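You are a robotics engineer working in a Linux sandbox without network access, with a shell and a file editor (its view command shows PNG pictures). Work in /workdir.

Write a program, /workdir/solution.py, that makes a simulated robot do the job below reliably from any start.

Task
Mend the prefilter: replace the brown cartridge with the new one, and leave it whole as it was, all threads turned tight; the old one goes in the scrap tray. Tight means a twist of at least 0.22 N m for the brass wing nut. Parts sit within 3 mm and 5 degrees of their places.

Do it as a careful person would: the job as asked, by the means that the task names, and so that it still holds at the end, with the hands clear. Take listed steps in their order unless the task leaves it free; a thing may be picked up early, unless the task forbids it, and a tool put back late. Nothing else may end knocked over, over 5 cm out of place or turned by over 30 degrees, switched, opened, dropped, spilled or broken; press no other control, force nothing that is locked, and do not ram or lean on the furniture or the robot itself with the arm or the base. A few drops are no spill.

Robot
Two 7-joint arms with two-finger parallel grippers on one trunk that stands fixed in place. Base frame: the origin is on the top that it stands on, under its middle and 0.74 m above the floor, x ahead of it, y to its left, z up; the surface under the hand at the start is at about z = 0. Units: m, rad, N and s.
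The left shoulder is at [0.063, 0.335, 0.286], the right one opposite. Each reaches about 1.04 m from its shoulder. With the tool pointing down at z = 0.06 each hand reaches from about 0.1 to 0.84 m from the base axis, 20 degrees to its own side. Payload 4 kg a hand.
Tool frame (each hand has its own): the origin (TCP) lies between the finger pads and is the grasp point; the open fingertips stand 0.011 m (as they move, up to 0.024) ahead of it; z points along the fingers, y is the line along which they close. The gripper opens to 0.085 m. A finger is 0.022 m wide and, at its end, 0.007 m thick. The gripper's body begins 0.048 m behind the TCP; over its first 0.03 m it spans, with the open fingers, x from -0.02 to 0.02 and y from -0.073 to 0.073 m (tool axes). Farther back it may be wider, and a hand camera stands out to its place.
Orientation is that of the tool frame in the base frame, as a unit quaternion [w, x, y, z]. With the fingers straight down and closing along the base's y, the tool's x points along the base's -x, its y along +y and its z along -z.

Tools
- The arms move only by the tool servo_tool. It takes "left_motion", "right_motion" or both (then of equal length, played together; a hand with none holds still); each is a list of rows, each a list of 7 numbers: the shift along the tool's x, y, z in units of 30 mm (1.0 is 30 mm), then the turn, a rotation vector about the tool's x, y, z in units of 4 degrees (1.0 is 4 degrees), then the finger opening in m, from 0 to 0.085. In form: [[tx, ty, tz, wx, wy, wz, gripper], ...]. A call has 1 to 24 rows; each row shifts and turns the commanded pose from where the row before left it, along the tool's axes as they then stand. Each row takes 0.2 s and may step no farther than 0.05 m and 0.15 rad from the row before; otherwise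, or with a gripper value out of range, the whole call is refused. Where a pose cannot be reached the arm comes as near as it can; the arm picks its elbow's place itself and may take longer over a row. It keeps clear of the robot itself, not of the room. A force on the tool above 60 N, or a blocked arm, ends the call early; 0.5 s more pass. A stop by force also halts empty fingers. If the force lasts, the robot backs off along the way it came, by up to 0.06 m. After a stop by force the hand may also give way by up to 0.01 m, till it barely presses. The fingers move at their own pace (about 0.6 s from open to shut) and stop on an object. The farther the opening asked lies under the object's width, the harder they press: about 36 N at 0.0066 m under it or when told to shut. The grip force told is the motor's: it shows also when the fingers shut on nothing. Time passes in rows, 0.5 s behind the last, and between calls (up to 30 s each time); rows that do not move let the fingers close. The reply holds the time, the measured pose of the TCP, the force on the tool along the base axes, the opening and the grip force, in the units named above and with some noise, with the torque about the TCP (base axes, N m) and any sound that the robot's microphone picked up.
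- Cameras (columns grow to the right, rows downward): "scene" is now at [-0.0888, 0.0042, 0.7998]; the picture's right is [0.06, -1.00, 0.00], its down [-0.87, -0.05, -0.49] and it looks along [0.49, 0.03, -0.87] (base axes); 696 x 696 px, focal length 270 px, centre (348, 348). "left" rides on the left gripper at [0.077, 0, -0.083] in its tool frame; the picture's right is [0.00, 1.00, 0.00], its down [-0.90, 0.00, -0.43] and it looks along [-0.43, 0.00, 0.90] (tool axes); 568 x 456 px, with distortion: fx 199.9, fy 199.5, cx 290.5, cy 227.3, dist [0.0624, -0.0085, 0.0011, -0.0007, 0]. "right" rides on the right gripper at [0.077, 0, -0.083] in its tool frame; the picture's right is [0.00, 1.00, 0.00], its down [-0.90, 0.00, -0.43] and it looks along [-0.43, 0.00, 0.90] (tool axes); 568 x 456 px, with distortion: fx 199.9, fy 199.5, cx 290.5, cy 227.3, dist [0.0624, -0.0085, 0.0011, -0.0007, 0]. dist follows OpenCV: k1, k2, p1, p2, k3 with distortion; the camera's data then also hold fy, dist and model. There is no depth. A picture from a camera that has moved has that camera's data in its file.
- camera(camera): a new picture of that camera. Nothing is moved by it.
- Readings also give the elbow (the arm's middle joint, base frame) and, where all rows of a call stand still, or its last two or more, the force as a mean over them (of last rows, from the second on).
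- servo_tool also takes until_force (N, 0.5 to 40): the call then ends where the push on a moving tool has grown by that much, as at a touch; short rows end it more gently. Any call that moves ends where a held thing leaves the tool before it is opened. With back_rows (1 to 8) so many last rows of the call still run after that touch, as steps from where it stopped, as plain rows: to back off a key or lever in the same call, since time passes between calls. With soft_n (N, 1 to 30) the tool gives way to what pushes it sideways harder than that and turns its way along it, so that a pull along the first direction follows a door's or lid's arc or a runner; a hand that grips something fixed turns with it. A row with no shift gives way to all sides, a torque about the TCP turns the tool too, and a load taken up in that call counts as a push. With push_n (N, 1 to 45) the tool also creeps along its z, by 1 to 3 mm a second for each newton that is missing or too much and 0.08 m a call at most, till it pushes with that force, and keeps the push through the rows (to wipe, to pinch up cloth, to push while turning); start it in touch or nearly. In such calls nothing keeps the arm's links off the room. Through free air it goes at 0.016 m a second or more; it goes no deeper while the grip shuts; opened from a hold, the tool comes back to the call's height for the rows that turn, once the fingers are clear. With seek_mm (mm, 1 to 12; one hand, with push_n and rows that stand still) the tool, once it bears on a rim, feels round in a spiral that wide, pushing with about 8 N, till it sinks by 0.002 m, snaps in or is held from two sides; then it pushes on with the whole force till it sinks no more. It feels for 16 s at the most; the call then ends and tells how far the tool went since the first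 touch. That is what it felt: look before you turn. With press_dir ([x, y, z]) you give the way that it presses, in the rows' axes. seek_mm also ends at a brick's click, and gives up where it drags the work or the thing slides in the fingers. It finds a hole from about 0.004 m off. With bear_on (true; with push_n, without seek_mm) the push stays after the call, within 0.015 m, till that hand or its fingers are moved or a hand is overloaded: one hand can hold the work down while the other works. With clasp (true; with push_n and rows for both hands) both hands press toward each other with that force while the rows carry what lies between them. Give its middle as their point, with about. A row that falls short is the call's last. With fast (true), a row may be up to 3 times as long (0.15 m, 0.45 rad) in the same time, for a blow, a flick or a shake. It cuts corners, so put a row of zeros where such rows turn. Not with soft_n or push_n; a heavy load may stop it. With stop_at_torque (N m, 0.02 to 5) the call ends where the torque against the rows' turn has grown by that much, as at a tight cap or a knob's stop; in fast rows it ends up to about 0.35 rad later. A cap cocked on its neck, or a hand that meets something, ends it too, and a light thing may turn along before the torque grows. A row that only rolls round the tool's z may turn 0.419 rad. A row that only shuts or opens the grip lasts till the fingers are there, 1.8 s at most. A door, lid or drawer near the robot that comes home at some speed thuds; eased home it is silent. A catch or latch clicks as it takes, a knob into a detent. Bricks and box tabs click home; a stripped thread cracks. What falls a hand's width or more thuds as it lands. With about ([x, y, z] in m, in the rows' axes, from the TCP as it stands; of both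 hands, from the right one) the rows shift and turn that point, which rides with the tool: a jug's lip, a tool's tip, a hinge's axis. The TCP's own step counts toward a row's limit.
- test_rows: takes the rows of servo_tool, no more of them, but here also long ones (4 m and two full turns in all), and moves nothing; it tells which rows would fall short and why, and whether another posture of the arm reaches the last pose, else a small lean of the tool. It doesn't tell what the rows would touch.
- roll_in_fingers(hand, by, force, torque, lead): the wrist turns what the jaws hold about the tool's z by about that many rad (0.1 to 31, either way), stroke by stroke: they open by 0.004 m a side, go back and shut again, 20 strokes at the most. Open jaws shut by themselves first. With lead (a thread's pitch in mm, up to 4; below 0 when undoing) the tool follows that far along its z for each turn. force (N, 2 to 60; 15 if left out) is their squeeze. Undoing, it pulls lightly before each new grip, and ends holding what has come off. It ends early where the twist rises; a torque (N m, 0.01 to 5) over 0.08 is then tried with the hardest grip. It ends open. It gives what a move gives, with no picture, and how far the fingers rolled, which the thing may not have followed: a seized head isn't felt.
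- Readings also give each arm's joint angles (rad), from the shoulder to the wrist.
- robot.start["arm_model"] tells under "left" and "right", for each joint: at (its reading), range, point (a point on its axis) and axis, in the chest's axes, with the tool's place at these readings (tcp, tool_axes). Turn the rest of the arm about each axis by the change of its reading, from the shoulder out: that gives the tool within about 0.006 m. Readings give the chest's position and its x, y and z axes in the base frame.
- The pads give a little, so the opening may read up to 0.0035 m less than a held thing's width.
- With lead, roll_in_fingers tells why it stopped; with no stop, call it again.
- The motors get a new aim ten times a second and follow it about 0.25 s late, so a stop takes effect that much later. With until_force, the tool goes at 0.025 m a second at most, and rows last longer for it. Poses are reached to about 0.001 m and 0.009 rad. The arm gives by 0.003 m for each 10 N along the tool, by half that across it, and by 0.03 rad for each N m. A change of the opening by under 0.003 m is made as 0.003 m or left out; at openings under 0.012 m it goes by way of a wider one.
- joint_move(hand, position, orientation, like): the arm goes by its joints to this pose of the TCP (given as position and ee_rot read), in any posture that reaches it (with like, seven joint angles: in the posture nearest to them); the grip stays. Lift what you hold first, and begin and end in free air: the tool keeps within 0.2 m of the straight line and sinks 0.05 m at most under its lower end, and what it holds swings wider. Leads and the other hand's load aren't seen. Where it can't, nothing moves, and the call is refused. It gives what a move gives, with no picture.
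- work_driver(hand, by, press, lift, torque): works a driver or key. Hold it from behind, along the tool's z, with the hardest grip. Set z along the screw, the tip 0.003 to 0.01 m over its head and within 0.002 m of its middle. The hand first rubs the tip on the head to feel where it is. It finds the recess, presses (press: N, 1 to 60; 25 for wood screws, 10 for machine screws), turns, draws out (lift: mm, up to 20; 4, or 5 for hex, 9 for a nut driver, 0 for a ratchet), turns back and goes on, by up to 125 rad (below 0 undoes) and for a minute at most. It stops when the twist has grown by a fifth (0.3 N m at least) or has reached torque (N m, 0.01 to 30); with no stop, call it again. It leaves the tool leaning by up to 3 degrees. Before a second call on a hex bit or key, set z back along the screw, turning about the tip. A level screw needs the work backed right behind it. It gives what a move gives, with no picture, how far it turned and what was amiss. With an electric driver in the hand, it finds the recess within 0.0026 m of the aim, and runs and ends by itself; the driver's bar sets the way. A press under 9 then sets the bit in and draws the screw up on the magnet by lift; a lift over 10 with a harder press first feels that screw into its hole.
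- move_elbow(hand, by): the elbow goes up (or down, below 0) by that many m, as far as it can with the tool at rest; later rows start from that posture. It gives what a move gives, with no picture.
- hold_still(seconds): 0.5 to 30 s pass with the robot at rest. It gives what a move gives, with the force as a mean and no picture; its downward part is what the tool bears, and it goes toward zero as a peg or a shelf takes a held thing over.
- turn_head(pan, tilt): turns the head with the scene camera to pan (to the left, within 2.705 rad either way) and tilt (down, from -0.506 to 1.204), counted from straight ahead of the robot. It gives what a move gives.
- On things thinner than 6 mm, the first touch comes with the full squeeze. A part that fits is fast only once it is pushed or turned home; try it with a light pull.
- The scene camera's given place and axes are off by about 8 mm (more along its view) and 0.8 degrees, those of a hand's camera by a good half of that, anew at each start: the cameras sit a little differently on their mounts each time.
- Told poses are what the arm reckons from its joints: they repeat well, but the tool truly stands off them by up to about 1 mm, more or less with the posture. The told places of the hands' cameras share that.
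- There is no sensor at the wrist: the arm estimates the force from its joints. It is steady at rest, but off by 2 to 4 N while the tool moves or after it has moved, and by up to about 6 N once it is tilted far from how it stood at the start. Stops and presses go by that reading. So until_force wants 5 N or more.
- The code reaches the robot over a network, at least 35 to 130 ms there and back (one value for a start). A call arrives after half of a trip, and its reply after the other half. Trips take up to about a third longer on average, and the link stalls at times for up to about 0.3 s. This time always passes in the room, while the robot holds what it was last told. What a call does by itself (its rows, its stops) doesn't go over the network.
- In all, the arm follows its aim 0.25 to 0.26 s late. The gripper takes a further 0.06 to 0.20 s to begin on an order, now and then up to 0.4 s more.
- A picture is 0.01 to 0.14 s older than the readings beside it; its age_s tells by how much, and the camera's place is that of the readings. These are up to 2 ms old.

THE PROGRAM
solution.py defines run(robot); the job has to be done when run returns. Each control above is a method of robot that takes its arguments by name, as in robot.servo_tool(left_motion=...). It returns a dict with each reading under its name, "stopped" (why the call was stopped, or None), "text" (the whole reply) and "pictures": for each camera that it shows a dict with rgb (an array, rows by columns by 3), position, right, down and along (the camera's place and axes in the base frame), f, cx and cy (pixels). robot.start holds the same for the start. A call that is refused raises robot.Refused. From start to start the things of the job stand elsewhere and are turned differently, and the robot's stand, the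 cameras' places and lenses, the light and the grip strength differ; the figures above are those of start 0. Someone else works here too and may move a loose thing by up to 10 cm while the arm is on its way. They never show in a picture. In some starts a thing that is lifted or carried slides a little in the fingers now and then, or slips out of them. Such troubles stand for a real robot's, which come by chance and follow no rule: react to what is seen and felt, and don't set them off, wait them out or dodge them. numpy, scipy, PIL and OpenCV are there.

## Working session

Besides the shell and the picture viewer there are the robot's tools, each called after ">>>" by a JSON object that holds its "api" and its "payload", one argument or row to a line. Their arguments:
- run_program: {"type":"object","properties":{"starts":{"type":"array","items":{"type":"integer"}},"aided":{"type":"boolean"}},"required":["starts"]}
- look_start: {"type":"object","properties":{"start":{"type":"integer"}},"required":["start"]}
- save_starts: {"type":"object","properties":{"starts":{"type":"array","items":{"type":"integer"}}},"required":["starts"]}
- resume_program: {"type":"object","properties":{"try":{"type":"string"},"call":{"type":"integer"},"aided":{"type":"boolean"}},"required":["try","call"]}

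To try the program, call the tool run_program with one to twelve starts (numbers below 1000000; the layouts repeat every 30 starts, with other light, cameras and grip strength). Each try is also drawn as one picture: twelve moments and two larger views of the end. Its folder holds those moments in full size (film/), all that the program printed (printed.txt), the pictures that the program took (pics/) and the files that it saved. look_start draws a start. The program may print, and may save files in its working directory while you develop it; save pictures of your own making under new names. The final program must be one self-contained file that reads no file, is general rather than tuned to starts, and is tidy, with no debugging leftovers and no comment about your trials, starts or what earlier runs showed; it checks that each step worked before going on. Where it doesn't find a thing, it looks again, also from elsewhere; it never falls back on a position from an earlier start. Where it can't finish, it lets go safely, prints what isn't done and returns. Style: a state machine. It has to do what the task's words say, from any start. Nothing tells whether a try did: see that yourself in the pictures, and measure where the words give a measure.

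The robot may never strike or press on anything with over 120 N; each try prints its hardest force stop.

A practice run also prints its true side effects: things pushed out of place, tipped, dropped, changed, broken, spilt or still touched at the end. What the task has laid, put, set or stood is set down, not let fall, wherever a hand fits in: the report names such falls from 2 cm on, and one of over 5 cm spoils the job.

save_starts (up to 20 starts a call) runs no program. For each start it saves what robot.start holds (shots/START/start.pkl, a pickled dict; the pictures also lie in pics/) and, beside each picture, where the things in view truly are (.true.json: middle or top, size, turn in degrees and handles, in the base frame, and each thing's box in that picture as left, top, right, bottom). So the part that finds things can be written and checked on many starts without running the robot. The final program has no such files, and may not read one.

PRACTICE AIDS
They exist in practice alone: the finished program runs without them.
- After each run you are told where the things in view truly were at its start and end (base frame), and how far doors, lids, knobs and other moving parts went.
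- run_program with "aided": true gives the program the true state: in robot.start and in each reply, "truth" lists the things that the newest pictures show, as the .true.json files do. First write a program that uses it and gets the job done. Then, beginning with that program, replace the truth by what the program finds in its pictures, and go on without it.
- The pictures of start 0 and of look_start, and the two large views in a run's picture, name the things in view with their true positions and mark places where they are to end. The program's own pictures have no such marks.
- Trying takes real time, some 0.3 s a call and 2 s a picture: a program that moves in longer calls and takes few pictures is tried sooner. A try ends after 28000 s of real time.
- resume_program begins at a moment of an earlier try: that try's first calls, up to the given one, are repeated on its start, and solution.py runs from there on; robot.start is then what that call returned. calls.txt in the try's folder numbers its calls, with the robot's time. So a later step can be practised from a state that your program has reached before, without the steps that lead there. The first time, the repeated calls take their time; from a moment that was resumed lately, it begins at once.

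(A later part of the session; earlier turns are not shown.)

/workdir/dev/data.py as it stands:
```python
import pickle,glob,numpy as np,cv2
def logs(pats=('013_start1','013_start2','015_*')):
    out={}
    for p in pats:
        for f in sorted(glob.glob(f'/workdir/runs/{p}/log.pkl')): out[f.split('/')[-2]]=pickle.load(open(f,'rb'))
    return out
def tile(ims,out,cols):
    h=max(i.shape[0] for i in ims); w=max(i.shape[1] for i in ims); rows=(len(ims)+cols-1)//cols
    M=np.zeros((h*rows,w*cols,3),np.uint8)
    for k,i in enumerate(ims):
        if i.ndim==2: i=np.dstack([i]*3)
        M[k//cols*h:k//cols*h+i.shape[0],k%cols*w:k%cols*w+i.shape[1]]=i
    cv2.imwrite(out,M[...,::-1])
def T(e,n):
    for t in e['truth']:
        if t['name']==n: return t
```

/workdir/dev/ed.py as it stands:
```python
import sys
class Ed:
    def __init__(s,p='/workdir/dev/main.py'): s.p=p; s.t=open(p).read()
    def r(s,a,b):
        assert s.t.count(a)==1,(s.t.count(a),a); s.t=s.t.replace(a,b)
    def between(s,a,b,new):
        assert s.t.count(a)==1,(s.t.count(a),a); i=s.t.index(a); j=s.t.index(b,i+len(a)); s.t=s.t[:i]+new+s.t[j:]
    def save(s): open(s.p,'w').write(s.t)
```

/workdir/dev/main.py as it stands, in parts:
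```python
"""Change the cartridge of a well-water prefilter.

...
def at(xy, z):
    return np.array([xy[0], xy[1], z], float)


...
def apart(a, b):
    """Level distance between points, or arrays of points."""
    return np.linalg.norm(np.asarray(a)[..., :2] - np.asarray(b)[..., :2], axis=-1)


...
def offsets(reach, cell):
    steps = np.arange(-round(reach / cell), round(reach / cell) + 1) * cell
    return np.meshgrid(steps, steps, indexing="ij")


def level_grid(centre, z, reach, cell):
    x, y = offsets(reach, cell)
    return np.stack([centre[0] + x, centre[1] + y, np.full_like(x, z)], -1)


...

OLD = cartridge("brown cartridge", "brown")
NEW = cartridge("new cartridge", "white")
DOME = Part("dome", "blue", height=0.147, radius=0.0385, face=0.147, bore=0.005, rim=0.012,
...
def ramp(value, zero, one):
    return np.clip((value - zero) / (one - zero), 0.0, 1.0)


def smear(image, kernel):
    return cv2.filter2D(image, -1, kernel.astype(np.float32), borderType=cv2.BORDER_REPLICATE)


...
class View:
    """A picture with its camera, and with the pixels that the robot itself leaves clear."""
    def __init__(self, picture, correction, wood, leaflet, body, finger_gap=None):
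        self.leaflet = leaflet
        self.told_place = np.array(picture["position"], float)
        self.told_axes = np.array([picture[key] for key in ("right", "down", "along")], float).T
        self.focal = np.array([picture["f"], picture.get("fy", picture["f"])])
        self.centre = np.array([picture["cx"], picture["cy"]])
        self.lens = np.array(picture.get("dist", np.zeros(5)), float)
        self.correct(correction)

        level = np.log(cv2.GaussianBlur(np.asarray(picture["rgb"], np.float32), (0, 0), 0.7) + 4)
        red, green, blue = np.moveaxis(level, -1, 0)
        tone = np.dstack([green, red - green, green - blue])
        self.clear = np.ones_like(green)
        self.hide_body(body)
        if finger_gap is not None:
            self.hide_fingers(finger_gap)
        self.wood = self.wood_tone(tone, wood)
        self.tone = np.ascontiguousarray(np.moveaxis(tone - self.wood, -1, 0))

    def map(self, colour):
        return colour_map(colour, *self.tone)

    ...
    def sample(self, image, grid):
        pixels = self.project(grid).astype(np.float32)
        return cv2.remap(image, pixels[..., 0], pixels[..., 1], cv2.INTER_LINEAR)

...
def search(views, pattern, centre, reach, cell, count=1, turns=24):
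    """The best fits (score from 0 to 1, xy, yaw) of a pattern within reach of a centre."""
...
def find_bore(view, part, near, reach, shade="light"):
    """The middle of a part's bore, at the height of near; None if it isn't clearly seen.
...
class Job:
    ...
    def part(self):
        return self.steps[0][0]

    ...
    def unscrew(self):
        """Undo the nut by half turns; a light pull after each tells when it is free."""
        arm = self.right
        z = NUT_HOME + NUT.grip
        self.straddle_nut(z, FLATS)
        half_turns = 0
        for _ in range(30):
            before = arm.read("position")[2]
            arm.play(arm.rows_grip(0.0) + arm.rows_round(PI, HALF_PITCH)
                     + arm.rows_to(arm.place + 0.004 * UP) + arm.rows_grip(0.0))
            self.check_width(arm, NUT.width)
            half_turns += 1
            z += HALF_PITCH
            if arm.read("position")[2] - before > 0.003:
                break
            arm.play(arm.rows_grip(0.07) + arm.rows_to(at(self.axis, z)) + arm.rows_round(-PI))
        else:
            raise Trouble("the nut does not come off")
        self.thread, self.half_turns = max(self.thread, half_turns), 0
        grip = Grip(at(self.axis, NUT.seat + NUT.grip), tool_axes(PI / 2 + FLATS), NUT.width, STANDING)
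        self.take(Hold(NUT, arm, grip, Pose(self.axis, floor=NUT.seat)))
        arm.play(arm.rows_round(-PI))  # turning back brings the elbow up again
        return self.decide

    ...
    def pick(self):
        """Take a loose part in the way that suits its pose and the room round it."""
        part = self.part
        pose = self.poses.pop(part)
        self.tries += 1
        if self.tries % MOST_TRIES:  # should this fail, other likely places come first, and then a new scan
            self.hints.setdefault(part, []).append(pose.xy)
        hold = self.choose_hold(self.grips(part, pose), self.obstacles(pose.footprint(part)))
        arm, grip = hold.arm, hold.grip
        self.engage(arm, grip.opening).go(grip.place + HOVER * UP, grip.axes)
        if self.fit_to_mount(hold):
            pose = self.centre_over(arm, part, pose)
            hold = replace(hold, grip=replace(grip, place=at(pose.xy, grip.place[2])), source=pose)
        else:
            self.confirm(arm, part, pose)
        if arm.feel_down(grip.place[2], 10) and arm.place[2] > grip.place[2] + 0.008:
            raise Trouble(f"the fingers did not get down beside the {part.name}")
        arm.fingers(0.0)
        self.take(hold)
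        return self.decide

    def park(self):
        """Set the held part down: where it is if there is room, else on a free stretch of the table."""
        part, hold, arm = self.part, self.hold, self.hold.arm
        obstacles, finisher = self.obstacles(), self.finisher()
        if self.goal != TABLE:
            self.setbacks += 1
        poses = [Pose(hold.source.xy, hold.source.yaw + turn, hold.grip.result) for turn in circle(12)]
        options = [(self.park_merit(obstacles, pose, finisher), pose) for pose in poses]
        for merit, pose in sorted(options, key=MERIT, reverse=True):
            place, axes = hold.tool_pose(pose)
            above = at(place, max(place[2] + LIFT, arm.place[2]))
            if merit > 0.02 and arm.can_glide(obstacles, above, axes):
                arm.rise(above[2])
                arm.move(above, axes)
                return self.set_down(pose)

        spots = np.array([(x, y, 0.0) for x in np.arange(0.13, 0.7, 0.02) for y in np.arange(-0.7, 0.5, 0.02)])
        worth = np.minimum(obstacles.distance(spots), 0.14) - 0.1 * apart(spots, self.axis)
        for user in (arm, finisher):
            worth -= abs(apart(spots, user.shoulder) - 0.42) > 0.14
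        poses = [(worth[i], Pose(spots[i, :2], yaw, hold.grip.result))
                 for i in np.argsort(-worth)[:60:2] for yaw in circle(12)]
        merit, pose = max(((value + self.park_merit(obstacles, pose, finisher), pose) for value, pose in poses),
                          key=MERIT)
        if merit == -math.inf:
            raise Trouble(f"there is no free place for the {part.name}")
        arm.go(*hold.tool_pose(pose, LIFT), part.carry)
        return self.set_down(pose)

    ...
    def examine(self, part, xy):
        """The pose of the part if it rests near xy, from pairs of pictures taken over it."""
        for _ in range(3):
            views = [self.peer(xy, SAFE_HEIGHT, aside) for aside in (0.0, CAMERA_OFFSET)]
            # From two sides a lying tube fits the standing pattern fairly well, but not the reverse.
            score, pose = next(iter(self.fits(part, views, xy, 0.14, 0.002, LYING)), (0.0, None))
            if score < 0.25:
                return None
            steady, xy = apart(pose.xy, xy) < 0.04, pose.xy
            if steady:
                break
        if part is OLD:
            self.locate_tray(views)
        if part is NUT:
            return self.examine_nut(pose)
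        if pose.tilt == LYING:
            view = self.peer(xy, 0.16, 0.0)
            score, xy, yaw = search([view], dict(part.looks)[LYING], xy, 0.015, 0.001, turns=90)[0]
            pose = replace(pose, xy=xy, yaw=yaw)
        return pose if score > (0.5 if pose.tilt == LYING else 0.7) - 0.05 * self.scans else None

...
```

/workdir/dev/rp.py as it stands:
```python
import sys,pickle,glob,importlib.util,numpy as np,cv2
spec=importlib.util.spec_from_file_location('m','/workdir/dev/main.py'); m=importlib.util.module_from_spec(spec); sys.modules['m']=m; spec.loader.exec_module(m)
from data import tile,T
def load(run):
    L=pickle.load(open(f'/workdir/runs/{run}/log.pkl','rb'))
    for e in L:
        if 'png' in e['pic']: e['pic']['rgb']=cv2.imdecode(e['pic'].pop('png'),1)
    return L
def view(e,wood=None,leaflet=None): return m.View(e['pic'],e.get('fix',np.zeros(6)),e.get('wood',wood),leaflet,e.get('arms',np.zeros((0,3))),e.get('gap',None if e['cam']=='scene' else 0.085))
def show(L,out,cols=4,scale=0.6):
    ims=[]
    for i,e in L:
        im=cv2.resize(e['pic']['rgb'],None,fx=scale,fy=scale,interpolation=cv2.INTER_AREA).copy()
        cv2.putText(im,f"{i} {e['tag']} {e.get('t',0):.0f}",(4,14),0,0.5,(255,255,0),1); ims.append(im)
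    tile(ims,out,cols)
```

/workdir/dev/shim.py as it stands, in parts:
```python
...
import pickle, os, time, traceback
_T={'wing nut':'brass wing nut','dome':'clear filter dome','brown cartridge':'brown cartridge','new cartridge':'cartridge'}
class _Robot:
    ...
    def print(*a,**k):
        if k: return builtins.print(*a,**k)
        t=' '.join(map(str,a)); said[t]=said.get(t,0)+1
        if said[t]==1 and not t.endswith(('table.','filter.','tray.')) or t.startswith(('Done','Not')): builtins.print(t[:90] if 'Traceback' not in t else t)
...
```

View /workdir/dev/m1.png

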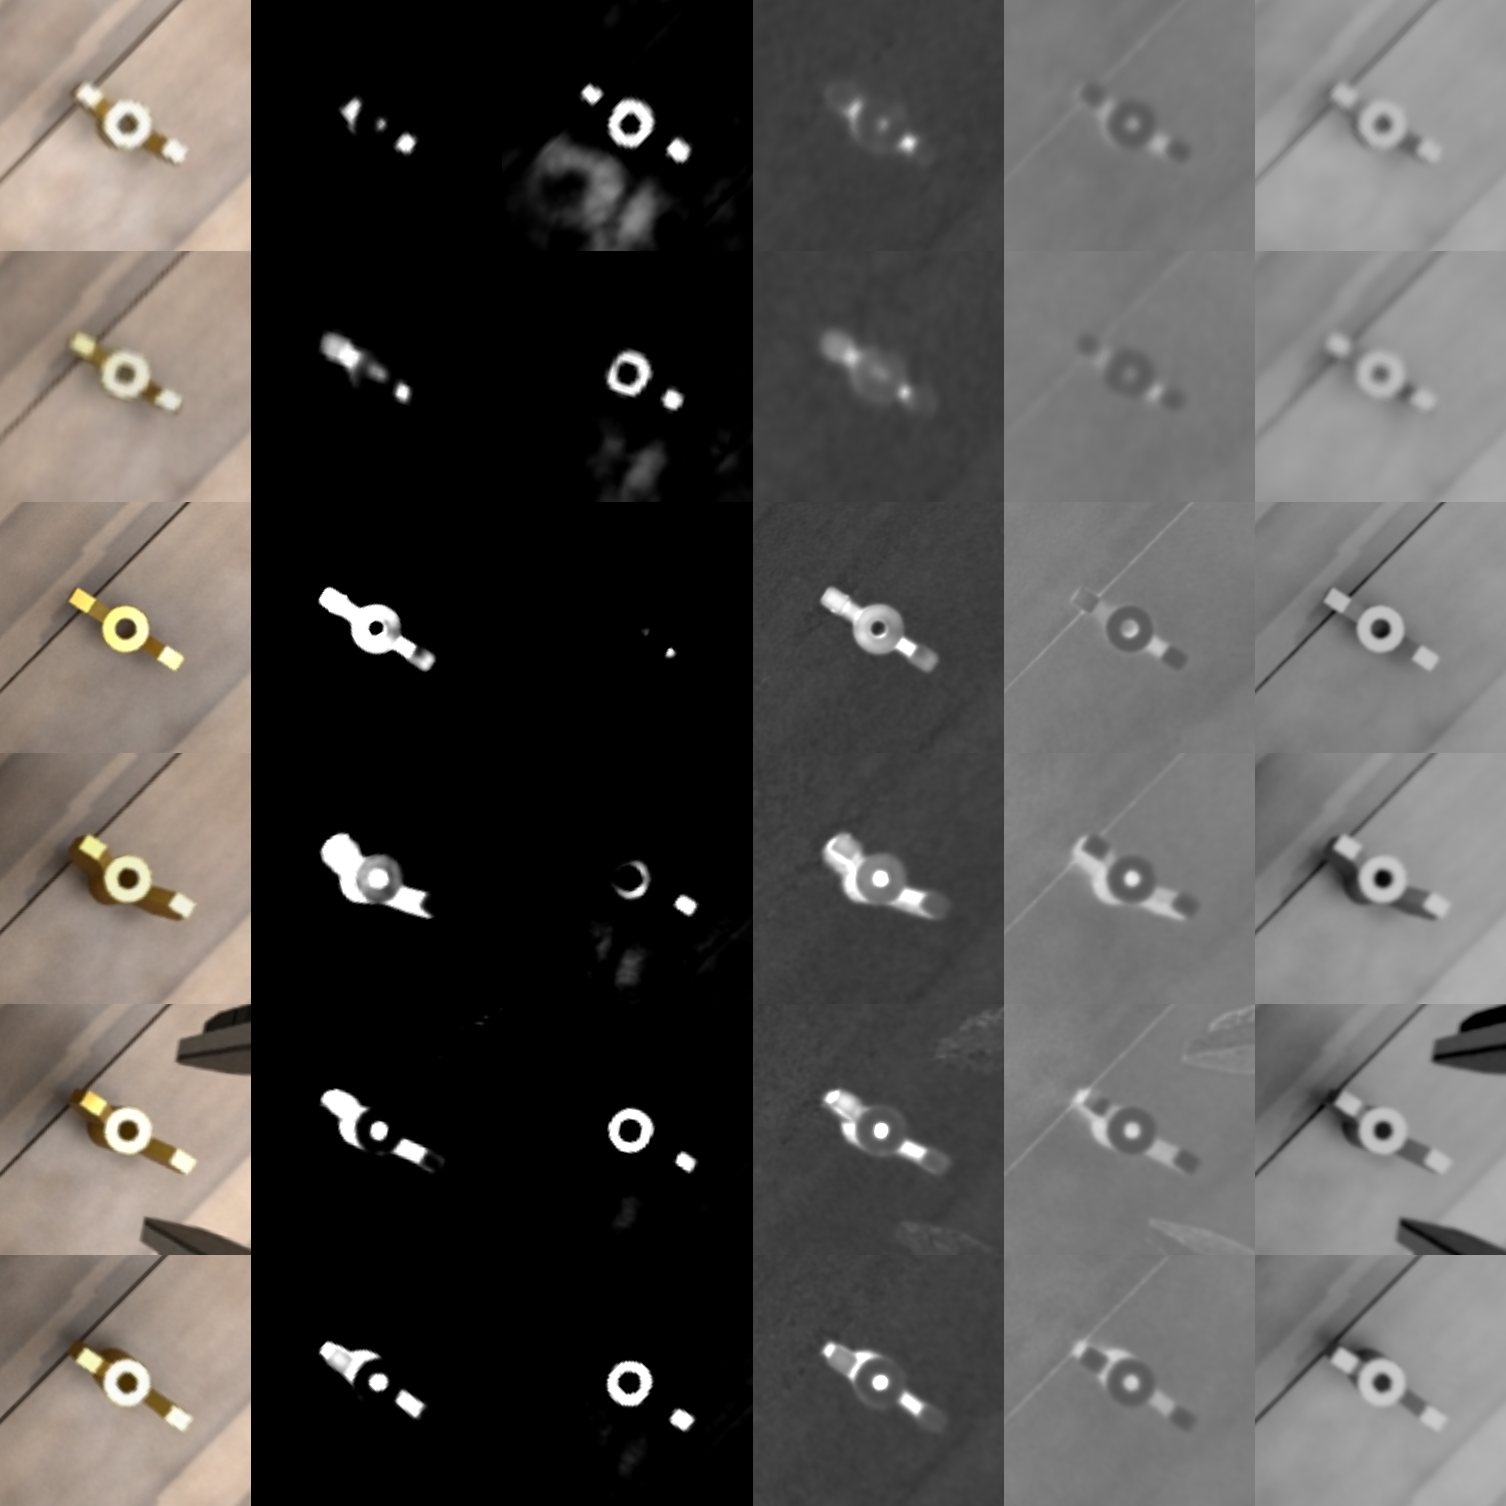

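```bash
cd /workdir/dev; ls ../runs/*/log.pkl | wc -l; du -sh ../runs; nproc; cat > t13.py <<'E'
# crops of the nut on the rod in the calibration pictures, for all logs
from rp import *
import os,multiprocessing as mp
def one(run):
    try: L=pickle.load(open(f'/workdir/runs/{run}/log.pkl','rb'))
    except Exception as x: return run,None
    if not isinstance(L,list) or not L or 'caller' not in L[0] or not L[0].get('truth'): return run,None
    out=[]; ims=[]
    for e in L:
        if e['tag']!='survey' or 'calibrate' not in e['caller']: continue
        if 'png' in e['pic']: e['pic']['rgb']=cv2.imdecode(e['pic'].pop('png'),1)
        t=T(e,'brass wing nut')
        if t is None: continue
        v=view(e); c=m.at(t['centre'],0.206)
        b=m.find_bore(v,m.NUT,c,0.015,'gold')
        cc=c if b is None else b
        g=m.level_grid(cc,0.206,0.012,0.0003); r=m.apart(g,cc); ring=(r>0.0055)&(r<0.008)
        out.append((b is not None,float(np.median(v.sample(v.map('gold'),g)[ring])),float(np.median(v.sample(v.tone[0],g)[ring]))))
    return run,out
if __name__=='__main__':
    runs=sorted(f.split('/')[-2] for f in glob.glob('/workdir/runs/*/log.pkl'))
    with mp.Pool(4) as p:
        for run,o in p.imap(one,runs):
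            if o: print(run,sum(x[0] for x in o),len(o),' '.join(f"{x[1]:.2f}{'' if x[0] else '*'}" for x in o))
E
time python t13.py
```

```text
74
4.6G	../runs
2
017_start0 10 10 0.60 0.66 0.62 0.75 0.64 0.50 0.57 0.68 0.55 0.65
017_start1 9 10 0.34 0.39* 0.59 0.74 0.52 0.28 0.52 0.65 0.54 0.69
018_start0 10 10 0.59 0.65 0.61 0.78 0.64 0.50 0.56 0.67 0.55 0.65
018_start16 10 10 0.45 0.55 0.58 0.69 0.45 0.49 0.56 0.62 0.52 0.62
018_start21 10 10 0.59 0.63 0.63 0.77 0.64 0.55 0.56 0.67 0.55 0.67
018_start22 10 10 0.58 0.63 0.67 0.81 0.65 0.53 0.57 0.71 0.58 0.74
018_start23 9 10 0.33 0.32* 0.62 0.75 0.53 0.51 0.61 0.68 0.55 0.65
018_start24 10 10 0.57 0.61 0.60 0.72 0.62 0.53 0.61 0.65 0.54 0.60
025_start2 10 10 0.59 0.64 0.62 0.77 0.64 0.52 0.56 0.68 0.54 0.63
025_start25 10 10 0.57 0.59 0.61 0.77 0.63 0.23 0.54 0.67 0.56 0.71
025_start26 10 10 0.60 0.66 0.61 0.73 0.67 0.67 0.66 0.66 0.55 0.67
025_start27 10 10 0.57 0.61 0.58 0.70 0.61 0.52 0.56 0.64 0.53 0.64
025_start28 10 10 0.59 0.65 0.64 0.80 0.65 0.51 0.55 0.70 0.56 0.67
025_start29 10 10 0.57 0.64 0.62 0.76 0.64 0.48 0.51 0.66 0.53 0.67
025_start4 10 10 0.59 0.64 0.65 0.75 0.64 0.52 0.56 0.66 0.54 0.66
026_start13 10 10 0.59 0.63 0.62 0.78 0.65 0.50 0.55 0.67 0.57 0.68
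026_start25 10 10 0.57 0.60 0.61 0.78 0.64 0.24 0.54 0.66 0.55 0.70
026_start27 10 10 0.57 0.61 0.57 0.71 0.62 0.52 0.56 0.64 0.53 0.64
026_start4 10 10 0.59 0.64 0.64 0.75 0.64 0.52 0.55 0.66 0.54 0.66
026_start6 10 10 0.58 0.61 0.53 0.65 0.60 0.22 0.41 0.62 0.51 0.62
026_start9 10 10 0.60 0.65 0.66 0.80 0.66 0.52 0.56 0.69 0.58 0.72
027_start31 10 10 0.55 0.58 0.60 0.74 0.59 0.24 0.41 0.65 0.59 0.73
027_start32 10 10 0.61 0.66 0.68 0.82 0.66 0.53 0.59 0.71 0.56 0.66
027_start33 10 10 0.60 0.65 0.60 0.76 0.64 0.52 0.57 0.66 0.55 0.67
027_start35 10 10 0.58 0.63 0.62 0.77 0.57 0.51 0.56 0.67 0.54 0.66
027_start37 10 10 0.51 0.57 0.63 0.81 0.51 0.48 0.58 0.69 0.52 0.67
027_start38 10 10 0.58 0.62 0.61 0.75 0.63 0.52 0.53 0.67 0.56 0.68
027_start40 10 10 0.57 0.64 0.61 0.73 0.63 0.50 0.54 0.67 0.53 0.62
027_start41 8 9 0.08* 0.58 0.70 0.61 0.31 0.60 0.64 0.55 0.69
029_start42 10 10 0.58 0.61 0.62 0.80 0.63 0.47 0.57 0.68 0.57 0.67
029_start44 10 10 0.58 0.62 0.62 0.76 0.64 0.53 0.55 0.64 0.58 0.72
029_start45 10 10 0.61 0.66 0.68 0.78 0.65 0.56 0.62 0.68 0.55 0.64
029_start46 10 10 0.59 0.65 0.64 0.79 0.65 0.58 0.64 0.70 0.53 0.62
029_start47 10 10 0.55 0.59 0.60 0.75 0.63 0.52 0.60 0.65 0.54 0.67
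029_start48 9 10 0.51 0.59 0.56 0.71 0.16* 0.35 0.51 0.63 0.52 0.61
029_start49 10 10 0.60 0.66 0.62 0.81 0.66 0.53 0.60 0.68 0.57 0.67
029_start50 10 10 0.56 0.63 0.64 0.80 0.66 0.49 0.53 0.68 0.58 0.73
030_start51 10 10 0.60 0.64 0.64 0.77 0.66 0.53 0.57 0.68 0.57 0.70
030_start52 10 10 0.55 0.58 0.60 0.75 0.63 0.46 0.57 0.67 0.54 0.63
030_start53 10 10 0.60 0.64 0.67 0.77 0.62 0.52 0.55 0.65 0.55 0.65
030_start54 8 9 0.17* 0.58 0.69 0.55 0.60 0.63 0.66 0.55 0.60
030_start56 10 10 0.60 0.64 0.64 0.76 0.66 0.52 0.56 0.68 0.56 0.69
030_start58 10 10 0.60 0.70 0.62 0.79 0.66 0.55 0.63 0.69 0.57 0.69
030_start59 10 10 0.54 0.57 0.60 0.74 0.60 0.28 0.51 0.65 0.54 0.64
030_start60 10 10 0.57 0.63 0.57 0.70 0.62 0.53 0.57 0.66 0.54 0.62
035_start54 8 9 0.17* 0.58 0.70 0.58 0.60 0.63 0.66 0.54 0.60
035_start56 10 10 0.60 0.64 0.64 0.77 0.66 0.52 0.56 0.69 0.56 0.69
035_start58 10 10 0.60 0.70 0.62 0.79 0.66 0.55 0.58 0.69 0.57 0.69
035_start59 10 10 0.54 0.57 0.60 0.73 0.60 0.28 0.52 0.65 0.54 0.63
035_start61 6 9 0.29* 0.56 0.69 0.56 0.08* 0.20* 0.60 0.53 0.63
035_start64 10 10 0.62 0.65 0.55 0.66 0.66 0.56 0.64 0.63 0.51 0.58
035_start66 10 10 0.62 0.65 0.67 0.86 0.70 0.54 0.58 0.72 0.63 0.81
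035_start69 10 10 0.54 0.57 0.62 0.75 0.60 0.44 0.55 0.68 0.57 0.68
real	0m13.438s
user	0m21.634s
sys	0m3.501s
```

```bash
cd /workdir/dev; cat > t14.py <<'E'
from rp import *
ims=[]
for run in ['035_start61','027_start41','030_start54','029_start48','018_start23']:
    L=load(run); row=[[],[],[]]
    for e in L:
        if e['tag']!='survey' or 'calibrate' not in e['caller']: continue
        t=T(e,'brass wing nut'); v=view(e); c=m.at(t['centre'],0.206)
        g=m.level_grid(c,0.206,0.016,0.00022)
        row[0].append(v.sample(np.ascontiguousarray(e['pic']['rgb']),g)[::-1,::-1].copy())
        row[1].append(np.clip(v.sample(v.map('gold'),g)*250+64,0,255).astype(np.uint8)[::-1,::-1])
    for r in row[:2]: ims+=(r+[np.zeros((10,10),np.uint8)]*10)[:10]
tile(ims,'m1.png',10)
E
python t14.py
```

```text
(no output)
```

View /workdir/dev/m1.png

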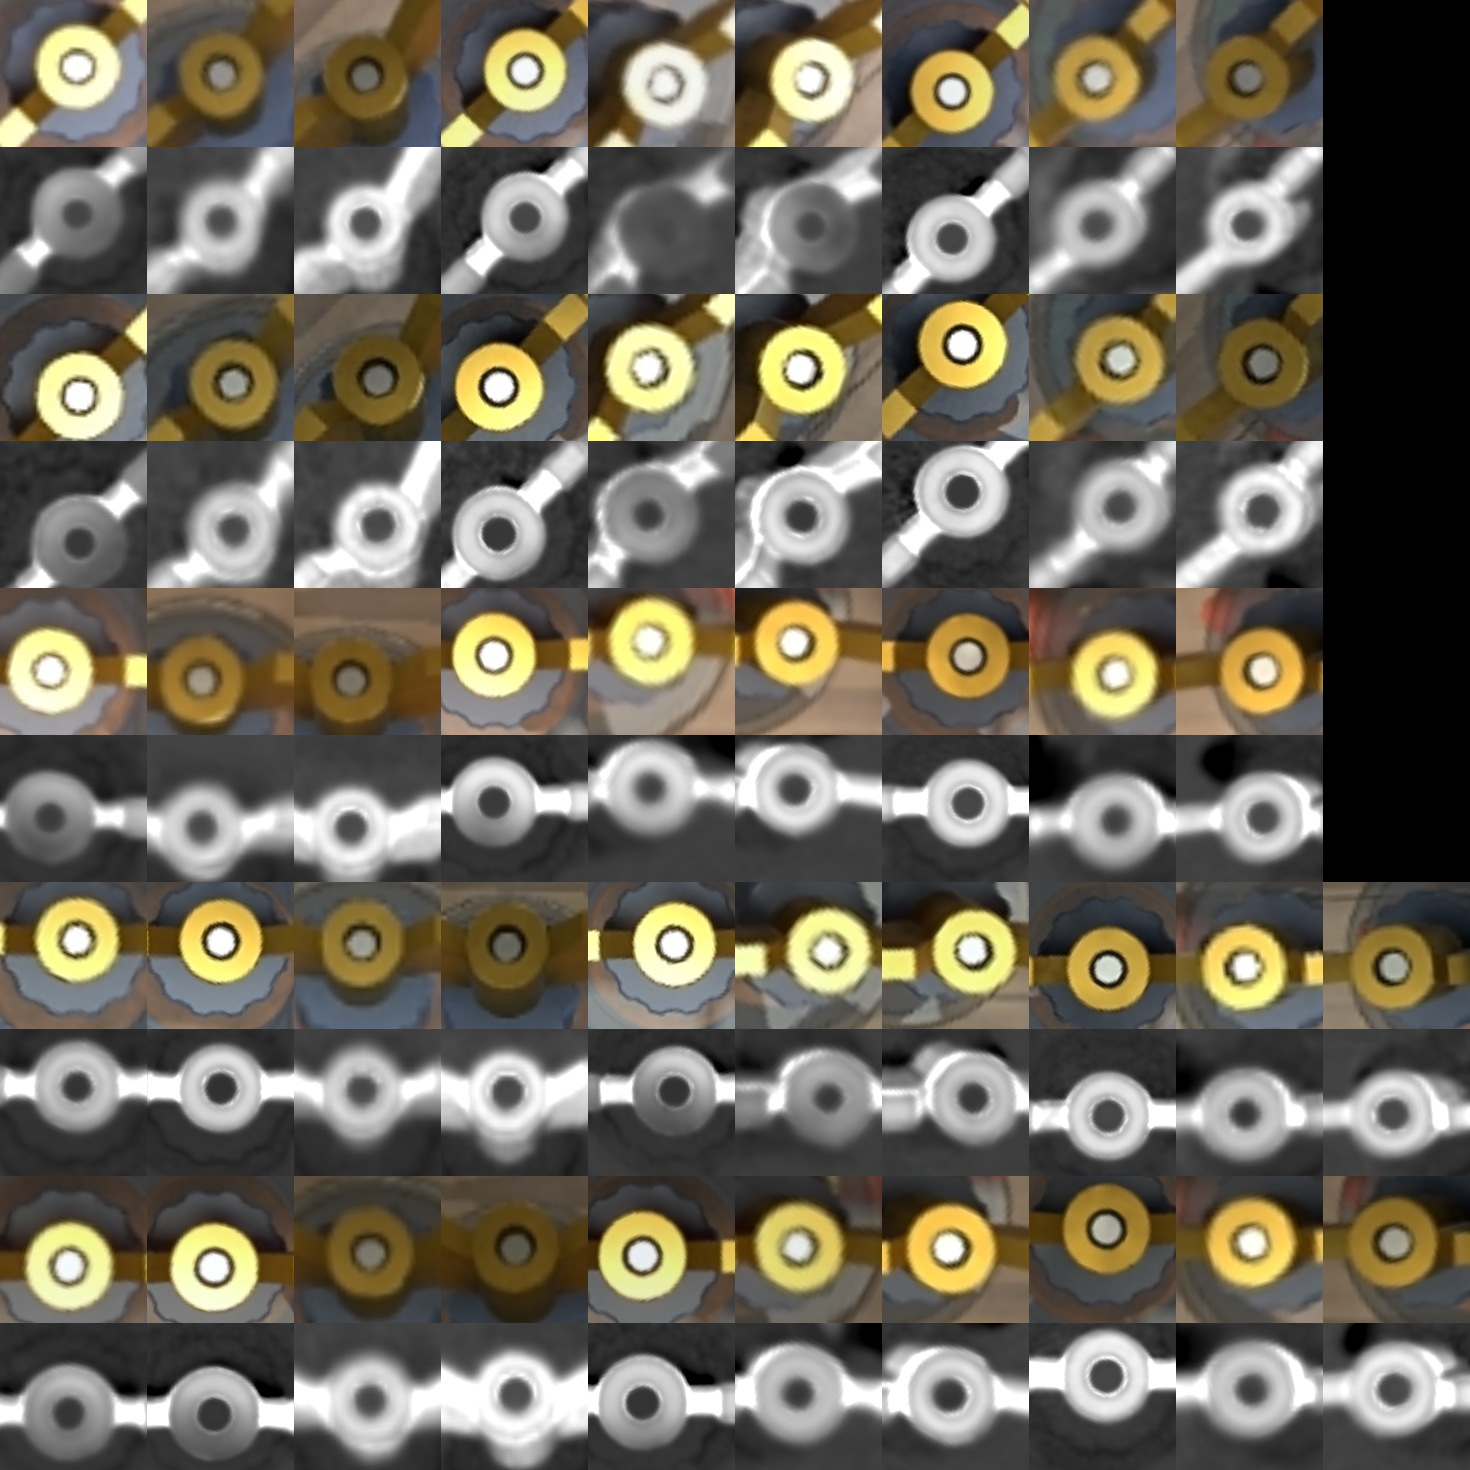

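```bash
cd /workdir/dev; cp main.py main_v5.py; cat > x.py <<'E'
from ed import Ed
e=Ed()
e.r('''def colour_map(colour, light, warm, yellow):''','''def with_glare(colour, light):
    """Polished faces may shine white: glare next to a colour counts as that colour."""
    return np.maximum(colour, ramp(light, 0.3, 0.5) * cv2.dilate(colour, np.ones((17, 17))))


def colour_map(colour, light, warm, yellow):''')
e.r('''        "brass": lambda: ramp(gold, 0.1, 0.3) * ramp(warm, -0.3, -0.2),''','''        "brass": lambda: with_glare(ramp(gold, 0.1, 0.3) * ramp(warm, -0.3, -0.2), light),''')
e.between('def find_bore(','def fit_mount','''def find_bore(view, part, near, reach, plugged=False):
    """The middle of a part's bore, at the height of near; None if it isn't clearly seen.

    An open bore is darker than the face round it. The rod in the nut is less golden, with a dark groove round it.
    """
    cell = max(part.bore / 20, reach / 150)
    radius = np.hypot(*offsets(part.rim, cell)) / part.bore
    disc = radius <= part.rim / part.bore
    face = disc & (radius > 1.2)
    disc, face = disc / disc.sum(), face / face.sum()
    step, groove = np.clip(4 * (radius - 1), -1, 1), np.minimum(3 * abs(radius - 0.88), 1)

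    grid = level_grid(near, near[2], reach + part.rim, cell)
    likely = (smear(view.sample(view.map(part.colour), grid), face) > 0.25) & (apart(grid, near) <= reach)
    for shade, profile in (("gold", step), ("light", groove)) if plugged else (("light", step),):
        profile = profile - np.sum(profile * disc)
        patch = view.sample(view.map(shade), grid)
        spread = smear(patch ** 2, disc) - smear(patch, disc) ** 2 + 0.03 ** 2
        match = likely * smear(patch, profile * disc) / np.sqrt(spread * np.sum(profile ** 2 * disc))
        if match.max() > 0.7:
            return grid[np.unravel_index(match.argmax(), match.shape)]
    return None


''')
e.r('0.015 if marks else 0.04, "gold")','0.015 if marks else 0.04, plugged=True)')
e.save()
E
python x.py
cat > t15.py <<'E'
from rp import *
import math
def bore(view,part,near,reach,shade,kind,r0=0.88,k=3):
    cell = max(part.bore / 20, reach / 150)
    radius = np.hypot(*m.offsets(part.rim, cell)) / part.bore
    disc = radius <= part.rim / part.bore
    if kind=='groove': disc&=radius<RIM
    face = disc & (radius > 1.2)
    disc, face = disc / disc.sum(), face / face.sum()
    profile=np.clip(4 * (radius - 1), -1, 1) if kind=='step' else np.minimum(k * abs(radius - r0), 1)
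    grid = m.level_grid(near, near[2], reach + part.rim, cell)
    likely = (m.smear(view.sample(view.map(part.colour), grid), face) > 0.25) & (m.apart(grid, near) <= reach)
    profile = profile - np.sum(profile * disc)
    patch = view.sample(view.map(shade), grid)
    spread = m.smear(patch ** 2, disc) - m.smear(patch, disc) ** 2 + 0.03 ** 2
    match = likely * m.smear(patch, profile * disc) / np.sqrt(spread * np.sum(profile ** 2 * disc))
    g=grid[np.unravel_index(match.argmax(), match.shape)]
    return match.max(),g,(match*(m.apart(grid,g)>0.002)).max()
RIM=9
for run in ['035_start61','027_start41','030_start54','029_start48','018_start23','029_start45']:
    L=load(run); print(run)
    for e in L:
        if e['tag']!='survey' or 'calibrate' not in e['caller']: continue
        t=T(e,'brass wing nut'); v=view(e); c=m.at(t['centre'],0.206)
        a=bore(v,m.NUT,c,0.015,'gold','step'); s=f"  step {a[0]:.2f}/{a[2]:.2f}"
        for RIM,r0,k in ((9,0.88,3),(1.6,0.88,3),(1.6,0.88,2),(1.6,0.8,2.5)):
            b=bore(v,m.NUT,c,0.015,'light','groove',r0,k); s+=f" | {b[0]:.2f}/{b[2]:.2f} d {m.apart(a[1],b[1])*1e3:.1f}"
        print(s)
E
python t15.py
```

```text
035_start61
  step 0.63/0.48 | 0.89/0.38 d 0.5 | 0.89/0.35 d 0.5 | 0.88/0.40 d 0.5 | 0.94/0.42 d 0.7
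  step 0.90/0.63 | 0.59/0.43 d 0.4 | 0.62/0.38 d 0.4 | 0.64/0.44 d 0.4 | 0.55/0.46 d 0.7
  step 0.91/0.62 | 0.67/0.36 d 0.4 | 0.69/0.36 d 0.4 | 0.67/0.38 d 0.4 | 0.64/0.36 d 0.6
  step 0.80/0.57 | 0.91/0.44 d 0.2 | 0.92/0.42 d 0.2 | 0.86/0.45 d 0.2 | 0.94/0.48 d 0.2
  step 0.40/0.38 | 0.80/0.38 d 3.0 | 0.81/0.34 d 2.9 | 0.85/0.40 d 2.9 | 0.86/0.40 d 3.0
  step 0.49/0.49 | 0.76/0.36 d 1.7 | 0.76/0.31 d 1.7 | 0.75/0.37 d 1.7 | 0.83/0.39 d 1.6
  step 0.89/0.64 | 0.87/0.42 d 0.2 | 0.89/0.38 d 0.2 | 0.83/0.41 d 0.2 | 0.86/0.45 d 0.2
  step 0.91/0.67 | 0.66/0.40 d 0.3 | 0.70/0.36 d 0.2 | 0.73/0.42 d 0.2 | 0.61/0.44 d 0.3
  step 0.91/0.62 | 0.76/0.42 d 0.5 | 0.76/0.37 d 0.3 | 0.75/0.42 d 0.3 | 0.71/0.45 d 0.7
027_start41
  step 0.62/0.50 | 0.96/0.36 d 0.3 | 0.96/0.34 d 0.3 | 0.93/0.39 d 0.3 | 0.91/0.41 d 0.3
  step 0.92/0.65 | 0.77/0.39 d 0.3 | 0.77/0.40 d 0.3 | 0.78/0.46 d 0.3 | 0.67/0.41 d 0.5
  step 0.96/0.70 | 0.69/0.39 d 0.2 | 0.69/0.36 d 0.2 | 0.67/0.43 d 0.2 | 0.58/0.41 d 0.4
  step 0.92/0.68 | 0.95/0.47 d 0.2 | 0.95/0.45 d 0.2 | 0.87/0.50 d 0.2 | 0.81/0.50 d 0.2
  step 0.79/0.63 | 0.84/0.30 d 0.4 | 0.82/0.27 d 0.4 | 0.86/0.31 d 0.4 | 0.82/0.35 d 0.5
  step 0.92/0.68 | 0.88/0.36 d 0.0 | 0.86/0.31 d 0.0 | 0.85/0.35 d 0.0 | 0.82/0.42 d 0.3
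  step 0.94/0.70 | 0.93/0.44 d 0.0 | 0.94/0.39 d 0.0 | 0.85/0.44 d 0.0 | 0.78/0.46 d 0.0
  step 0.92/0.66 | 0.75/0.33 d 0.0 | 0.75/0.31 d 0.0 | 0.77/0.36 d 0.0 | 0.62/0.38 d 0.3
  step 0.96/0.70 | 0.82/0.42 d 0.3 | 0.82/0.39 d 0.3 | 0.79/0.44 d 0.3 | 0.66/0.50 d 0.4
030_start54
  step 0.57/0.46 | 0.91/0.30 d 0.7 | 0.91/0.30 d 0.7 | 0.89/0.35 d 0.7 | 0.93/0.35 d 0.7
  step 0.92/0.65 | 0.63/0.37 d 0.2 | 0.66/0.35 d 0.2 | 0.68/0.41 d 0.2 | 0.57/0.42 d 0.4
  step 0.94/0.65 | 0.69/0.38 d 0.4 | 0.70/0.34 d 0.4 | 0.68/0.39 d 0.4 | 0.61/0.41 d 0.6
  step 0.74/0.53 | 0.94/0.37 d 0.2 | 0.94/0.37 d 0.2 | 0.87/0.41 d 0.2 | 0.91/0.41 d 0.2
  step 0.89/0.64 | 0.79/0.31 d 0.2 | 0.80/0.29 d 0.2 | 0.83/0.34 d 0.3 | 0.82/0.40 d 0.2
  step 0.92/0.65 | 0.79/0.49 d 0.5 | 0.80/0.45 d 0.3 | 0.79/0.52 d 0.3 | 0.74/0.53 d 0.5
  step 0.89/0.63 | 0.89/0.43 d 0.0 | 0.91/0.41 d 0.0 | 0.83/0.45 d 0.0 | 0.79/0.47 d 0.0
  step 0.89/0.64 | 0.78/0.32 d 0.2 | 0.81/0.31 d 0.2 | 0.85/0.38 d 0.2 | 0.82/0.36 d 0.2
  step 0.92/0.65 | 0.70/0.51 d 0.3 | 0.73/0.44 d 0.3 | 0.71/0.51 d 0.2 | 0.62/0.55 d 0.5
029_start48
  step 0.84/0.61 | 0.91/0.29 d 0.2 | 0.92/0.31 d 0.2 | 0.91/0.33 d 0.2 | 0.92/0.37 d 0.2
  step 0.90/0.64 | 0.89/0.33 d 0.2 | 0.91/0.31 d 0.2 | 0.84/0.34 d 0.3 | 0.87/0.42 d 0.3
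  step 0.91/0.61 | 0.70/0.42 d 0.5 | 0.71/0.37 d 0.5 | 0.72/0.42 d 0.5 | 0.64/0.46 d 0.4
  step 0.94/0.66 | 0.74/0.43 d 0.4 | 0.73/0.39 d 0.4 | 0.71/0.43 d 0.4 | 0.69/0.46 d 0.6
  step 0.58/0.46 | 0.94/0.36 d 0.5 | 0.93/0.34 d 0.5 | 0.87/0.36 d 0.5 | 0.93/0.46 d 0.5
  step 0.73/0.57 | 0.86/0.34 d 0.2 | 0.85/0.30 d 0.2 | 0.89/0.35 d 0.2 | 0.88/0.38 d 0.2
  step 0.88/0.64 | 0.86/0.32 d 0.0 | 0.85/0.29 d 0.0 | 0.84/0.35 d 0.0 | 0.85/0.37 d 0.3
  step 0.92/0.67 | 0.92/0.44 d 0.0 | 0.93/0.41 d 0.0 | 0.84/0.45 d 0.0 | 0.84/0.47 d 0.0
  step 0.87/0.65 | 0.78/0.33 d 0.2 | 0.79/0.33 d 0.2 | 0.82/0.37 d 0.3 | 0.80/0.40 d 0.4
  step 0.92/0.63 | 0.78/0.33 d 0.0 | 0.79/0.27 d 0.0 | 0.77/0.30 d 0.0 | 0.72/0.39 d 0.2
018_start23
  step 0.80/0.61 | 0.96/0.36 d 0.4 | 0.96/0.34 d 0.4 | 0.95/0.39 d 0.4 | 0.90/0.42 d 0.4
  step 0.68/0.52 | 0.97/0.38 d 0.3 | 0.97/0.36 d 0.3 | 0.91/0.40 d 0.3 | 0.85/0.43 d 0.3
  step 0.94/0.70 | 0.62/0.43 d 0.4 | 0.63/0.39 d 0.4 | 0.65/0.45 d 0.4 | 0.51/0.49 d 0.6
  step 0.95/0.70 | 0.70/0.36 d 0.6 | 0.69/0.31 d 0.6 | 0.69/0.36 d 0.6 | 0.60/0.39 d 1.1
  step 0.84/0.63 | 0.95/0.42 d 0.2 | 0.96/0.41 d 0.2 | 0.89/0.45 d 0.2 | 0.83/0.46 d 0.3
  step 0.91/0.68 | 0.84/0.37 d 0.3 | 0.83/0.37 d 0.3 | 0.87/0.41 d 0.3 | 0.78/0.46 d 0.5
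  step 0.94/0.69 | 0.80/0.48 d 0.5 | 0.79/0.45 d 0.5 | 0.78/0.53 d 0.5 | 0.66/0.49 d 0.8
  step 0.91/0.65 | 0.88/0.34 d 0.0 | 0.90/0.33 d 0.0 | 0.82/0.35 d 0.0 | 0.69/0.41 d 0.0
  step 0.94/0.68 | 0.70/0.36 d 0.2 | 0.72/0.34 d 0.2 | 0.74/0.40 d 0.2 | 0.60/0.42 d 0.4
  step 0.94/0.68 | 0.71/0.35 d 0.4 | 0.72/0.32 d 0.4 | 0.71/0.36 d 0.4 | 0.56/0.39 d 0.6
029_start45
  step 0.94/0.70 | 0.87/0.42 d 0.3 | 0.88/0.38 d 0.3 | 0.85/0.42 d 0.3 | 0.71/0.48 d 0.3
  step 0.93/0.68 | 0.88/0.45 d 0.3 | 0.89/0.41 d 0.3 | 0.82/0.44 d 0.3 | 0.66/0.47 d 0.3
  step 0.94/0.66 | 0.73/0.38 d 0.4 | 0.71/0.34 d 0.4 | 0.73/0.39 d 0.4 | 0.57/0.42 d 0.6
  step 0.95/0.72 | 0.74/0.41 d 0.7 | 0.73/0.40 d 0.7 | 0.72/0.45 d 0.7 | 0.59/0.46 d 0.9
  step 0.94/0.68 | 0.89/0.28 d 0.0 | 0.90/0.29 d 0.0 | 0.83/0.32 d 0.0 | 0.68/0.33 d 0.0
  step 0.92/0.70 | 0.80/0.38 d 0.2 | 0.79/0.31 d 0.2 | 0.82/0.38 d 0.2 | 0.68/0.40 d 0.5
  step 0.96/0.71 | 0.84/0.36 d 0.3 | 0.82/0.28 d 0.3 | 0.83/0.34 d 0.3 | 0.73/0.39 d 0.5
  step 0.96/0.71 | 0.88/0.48 d 0.2 | 0.89/0.43 d 0.2 | 0.82/0.47 d 0.2 | 0.65/0.50 d 0.2
  step 0.93/0.68 | 0.71/0.38 d 0.5 | 0.70/0.36 d 0.5 | 0.73/0.42 d 0.5 | 0.56/0.43 d 0.7
  step 0.95/0.73 | 0.71/0.37 d 0.6 | 0.69/0.31 d 0.6 | 0.69/0.37 d 0.6 | 0.57/0.40 d 0.9
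```

```bash
cd /workdir/dev; cat > x.py <<'E'
from ed import Ed
e=Ed()
e.between('''    likely = (smear(view.sample(view.map(part.colour), grid), face)''','def fit_mount','''    match = np.zeros(grid.shape[:2])
    for shade, profile in (("gold", step), ("light", groove)) if plugged else (("light", step),):
        profile = profile - np.sum(profile * disc)
        patch = view.sample(view.map(shade), grid)
        spread = smear(patch ** 2, disc) - smear(patch, disc) ** 2 + 0.03 ** 2
        match = np.maximum(match, smear(patch, profile * disc) / np.sqrt(spread * np.sum(profile ** 2 * disc)))
    match *= (smear(view.sample(view.map(part.colour), grid), face) > 0.25) & (apart(grid, near) <= reach)
    best = np.unravel_index(match.argmax(), match.shape)
    return grid[best] if match[best] > 0.7 else None


''')
e.save()
E
python x.py
cat > t16.py <<'E'
# for every close picture of a standing part: face colour share, bore found, pattern score; old and new
from rp import *
import multiprocessing as mp, collections
spec=importlib.util.spec_from_file_location('o','/workdir/dev/main_v5.py'); o=importlib.util.module_from_spec(spec); sys.modules['o']=o; spec.loader.exec_module(o)
NAMES={'brass wing nut':'NUT','clear filter dome':'DOME','brown cartridge':'OLD','cartridge':'NEW'}
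def one(run):
    L=pickle.load(open(f'/workdir/runs/{run}/log.pkl','rb')); out=[]
    if not isinstance(L,list) or not L or 'gap' not in L[0] or not L[0].get('truth'): return out
    for i,e in enumerate(L):
        if e['cam']=='scene' or not set(e['caller'])&{'centre_over','set_down','examine','examine_nut','straddle_nut','confirm'}: continue
        e['pic']['rgb']=cv2.imdecode(e['pic'].pop('png'),1)
        name={'wing nut':'brass wing nut','dome':'clear filter dome','brown cartridge':'brown cartridge','new cartridge':'cartridge'}.get(e['part'])
        t=T(e,name)
        if not t or t['tilt']>5: continue
        c=np.array(t['centre'])
        if m.apart(c,e['pic']['position'])>0.12: continue
        res=[]
        for mod in (o,m):
            part=getattr(mod,NAMES[name]); z=c[2]-part.height/2+part.face
            v=mod.View(e['pic'],e['fix'],e['wood'],None,e['arms'],e['gap'])
            g=mod.level_grid(c,z,part.rim,0.0004); r=mod.apart(g,c); ring=(r>1.3*part.bore)&(r<part.rim)
            share=float(v.sample(v.map(part.colour),g)[ring].mean())
            if 'straddle_nut' in e['caller']: sc=mod.search([v],mod.replace(mod.NUT_WINGS,z=0.21),c[:2],0.003,0.0005,turns=45)[0][0]; b=True
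            else:
                b=mod.find_bore(v,part,mod.at(c,z),0.015) is not None
                sc=mod.search([v],part.looks[0][1],c[:2],0.008,0.002)[0][0]
            res.append((round(share,2),b,round(float(sc),2)))
            if name!='brass wing nut': res.append(res[0]); break
        who=[w for w in e['caller'] if w in('centre_over','set_down','examine','examine_nut','straddle_nut','confirm')][-1]
        out.append((name,who,e['cam'],run,i,res))
    return out
if __name__=='__main__':
    runs=sorted(f.split('/')[-2] for f in glob.glob('/workdir/runs/0[23]*/log.pkl'))
    R=collections.defaultdict(list)
    with mp.Pool(2) as p:
        for out in p.imap(one,runs):
            for name,who,cam,run,i,res in out: R[name,who].append((run,i,cam,res))
    for k in sorted(R):
        a=R[k]; print(k,len(a))
        for j in ((0,1) if k[0]=='brass wing nut' else (1,)):
            print('   share',sorted(x[3][j][0] for x in a)[:8],'score',sorted(x[3][j][2] for x in a)[:8],'nobore',[(x[0],x[1],x[2][0]) for x in a if not x[3][j][1]][:6],sum(not x[3][j][1] for x in a))
E
time python t16.py
```

```text
('brass wing nut', 'centre_over') 52
   share [0.01, 0.24, 0.51, 0.59, 0.69, 0.76, 0.81, 0.92] score [0.25, 0.51, 0.59, 0.73, 0.78, 0.79, 0.8, 0.8] nobore [('030_start54', 158, 'r'), ('035_start61', 71, 'r')] 2
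   share [0.51, 0.92, 0.99, 1.0, 1.0, 1.0, 1.0, 1.0] score [0.25, 0.76, 0.78, 0.8, 0.8, 0.8, 0.82, 0.83] nobore [('030_start54', 158, 'r')] 1
('brass wing nut', 'confirm') 4
   share [1.0, 1.0, 1.0, 1.0] score [0.88, 0.9, 0.91, 0.95] nobore [] 0
   share [1.0, 1.0, 1.0, 1.0] score [0.88, 0.9, 0.91, 0.95] nobore [] 0
('brass wing nut', 'examine') 58
   share [0.0, 0.0, 0.0, 0.0, 0.0, 0.01, 0.01, 0.02] score [0.07, 0.12, 0.13, 0.13, 0.14, 0.16, 0.2, 0.26] nobore [('035_start61', 39, 'r'), ('035_start61', 40, 'r'), ('035_start61', 41, 'r'), ('035_start61', 42, 'r'), ('035_start61', 47, 'r'), ('035_start61', 48, 'r')] 10
   share [0.69, 0.77, 0.78, 0.79, 0.8, 0.83, 0.84, 0.84] score [0.39, 0.42, 0.46, 0.47, 0.51, 0.51, 0.52, 0.54] nobore [] 0
('brass wing nut', 'examine_nut') 48
   share [0.0, 0.04, 0.05, 0.5, 0.75, 0.94, 0.96, 0.97] score [0.46, 0.51, 0.52, 0.69, 0.7, 0.7, 0.72, 0.72] nobore [('035_start61', 78, 'r'), ('035_start61', 98, 'r'), ('035_start61', 121, 'r')] 3
   share [0.95, 0.99, 0.99, 0.99, 1.0, 1.0, 1.0, 1.0] score [0.69, 0.71, 0.72, 0.72, 0.72, 0.72, 0.73, 0.74] nobore [] 0
('brass wing nut', 'set_down') 32
   share [1.0, 1.0, 1.0, 1.0, 1.0, 1.0, 1.0, 1.0] score [0.83, 0.83, 0.84, 0.84, 0.85, 0.86, 0.86, 0.86] nobore [] 0
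   share [1.0, 1.0, 1.0, 1.0, 1.0, 1.0, 1.0, 1.0] score [0.83, 0.83, 0.84, 0.84, 0.85, 0.86, 0.86, 0.86] nobore [] 0
('brass wing nut', 'straddle_nut') 71
   share [0.93, 1.0, 1.0, 1.0, 1.0, 1.0, 1.0, 1.0] score [0.82, 0.85, 0.88, 0.89, 0.9, 0.9, 0.9, 0.9] nobore [] 0
   share [1.0, 1.0, 1.0, 1.0, 1.0, 1.0, 1.0, 1.0] score [0.77, 0.8, 0.81, 0.82, 0.83, 0.84, 0.85, 0.86] nobore [] 0
('brown cartridge', 'confirm') 1
   share [1.0] score [0.93] nobore [] 0
('brown cartridge', 'examine') 54
   share [0.67, 0.78, 0.79, 0.8, 0.82, 0.84, 0.85, 0.86] score [0.85, 0.87, 0.93, 0.93, 0.94, 0.95, 0.95, 0.95] nobore [] 0
('brown cartridge', 'set_down') 31
   share [0.7, 0.93, 0.94, 0.96, 0.96, 0.99, 0.99, 0.99] score [0.83, 0.84, 0.86, 0.86, 0.87, 0.87, 0.87, 0.88] nobore [] 0
('cartridge', 'centre_over') 65
   share [0.95, 0.96, 0.97, 0.98, 0.98, 0.99, 0.99, 1.0] score [0.56, 0.67, 0.73, 0.73, 0.76, 0.77, 0.78, 0.79] nobore [] 0
('cartridge', 'confirm') 8
   share [0.99, 1.0, 1.0, 1.0, 1.0, 1.0, 1.0, 1.0] score [0.52, 0.87, 0.89, 0.9, 0.93, 0.96, 0.98, 1.0] nobore [] 0
('cartridge', 'examine') 100
   share [0.83, 0.93, 1.0, 1.0, 1.0, 1.0, 1.0, 1.0] score [0.69, 0.71, 0.73, 0.73, 0.74, 0.75, 0.77, 0.77] nobore [] 0
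('cartridge', 'set_down') 1
   share [0.99] score [0.98] nobore [] 0
('clear filter dome', 'centre_over') 56
   share [1.0, 1.0, 1.0, 1.0, 1.0, 1.0, 1.0, 1.0] score [0.77, 0.81, 0.87, 0.87, 0.87, 0.88, 0.89, 0.89] nobore [] 0
('clear filter dome', 'confirm') 1
   share [1.0] score [0.97] nobore [] 0
('clear filter dome', 'examine') 44
   share [1.0, 1.0, 1.0, 1.0, 1.0, 1.0, 1.0, 1.0] score [0.71, 0.71, 0.78, 0.8, 0.87, 0.88, 0.9, 0.9] nobore [('026_start13', 77, 'r'), ('026_start9', 52, 'r'), ('026_start9', 71, 'r'), ('029_start45', 25, 'r'), ('029_start45', 26, 'r'), ('029_start47', 59, 'r')] 11
('clear filter dome', 'set_down') 30
   share [1.0, 1.0, 1.0, 1.0, 1.0, 1.0, 1.0, 1.0] score [0.77, 0.79, 0.84, 0.86, 0.9, 0.91, 0.91, 0.91] nobore [] 0
real	0m52.147s
user	1m35.851s
sys	0m3.689s
```

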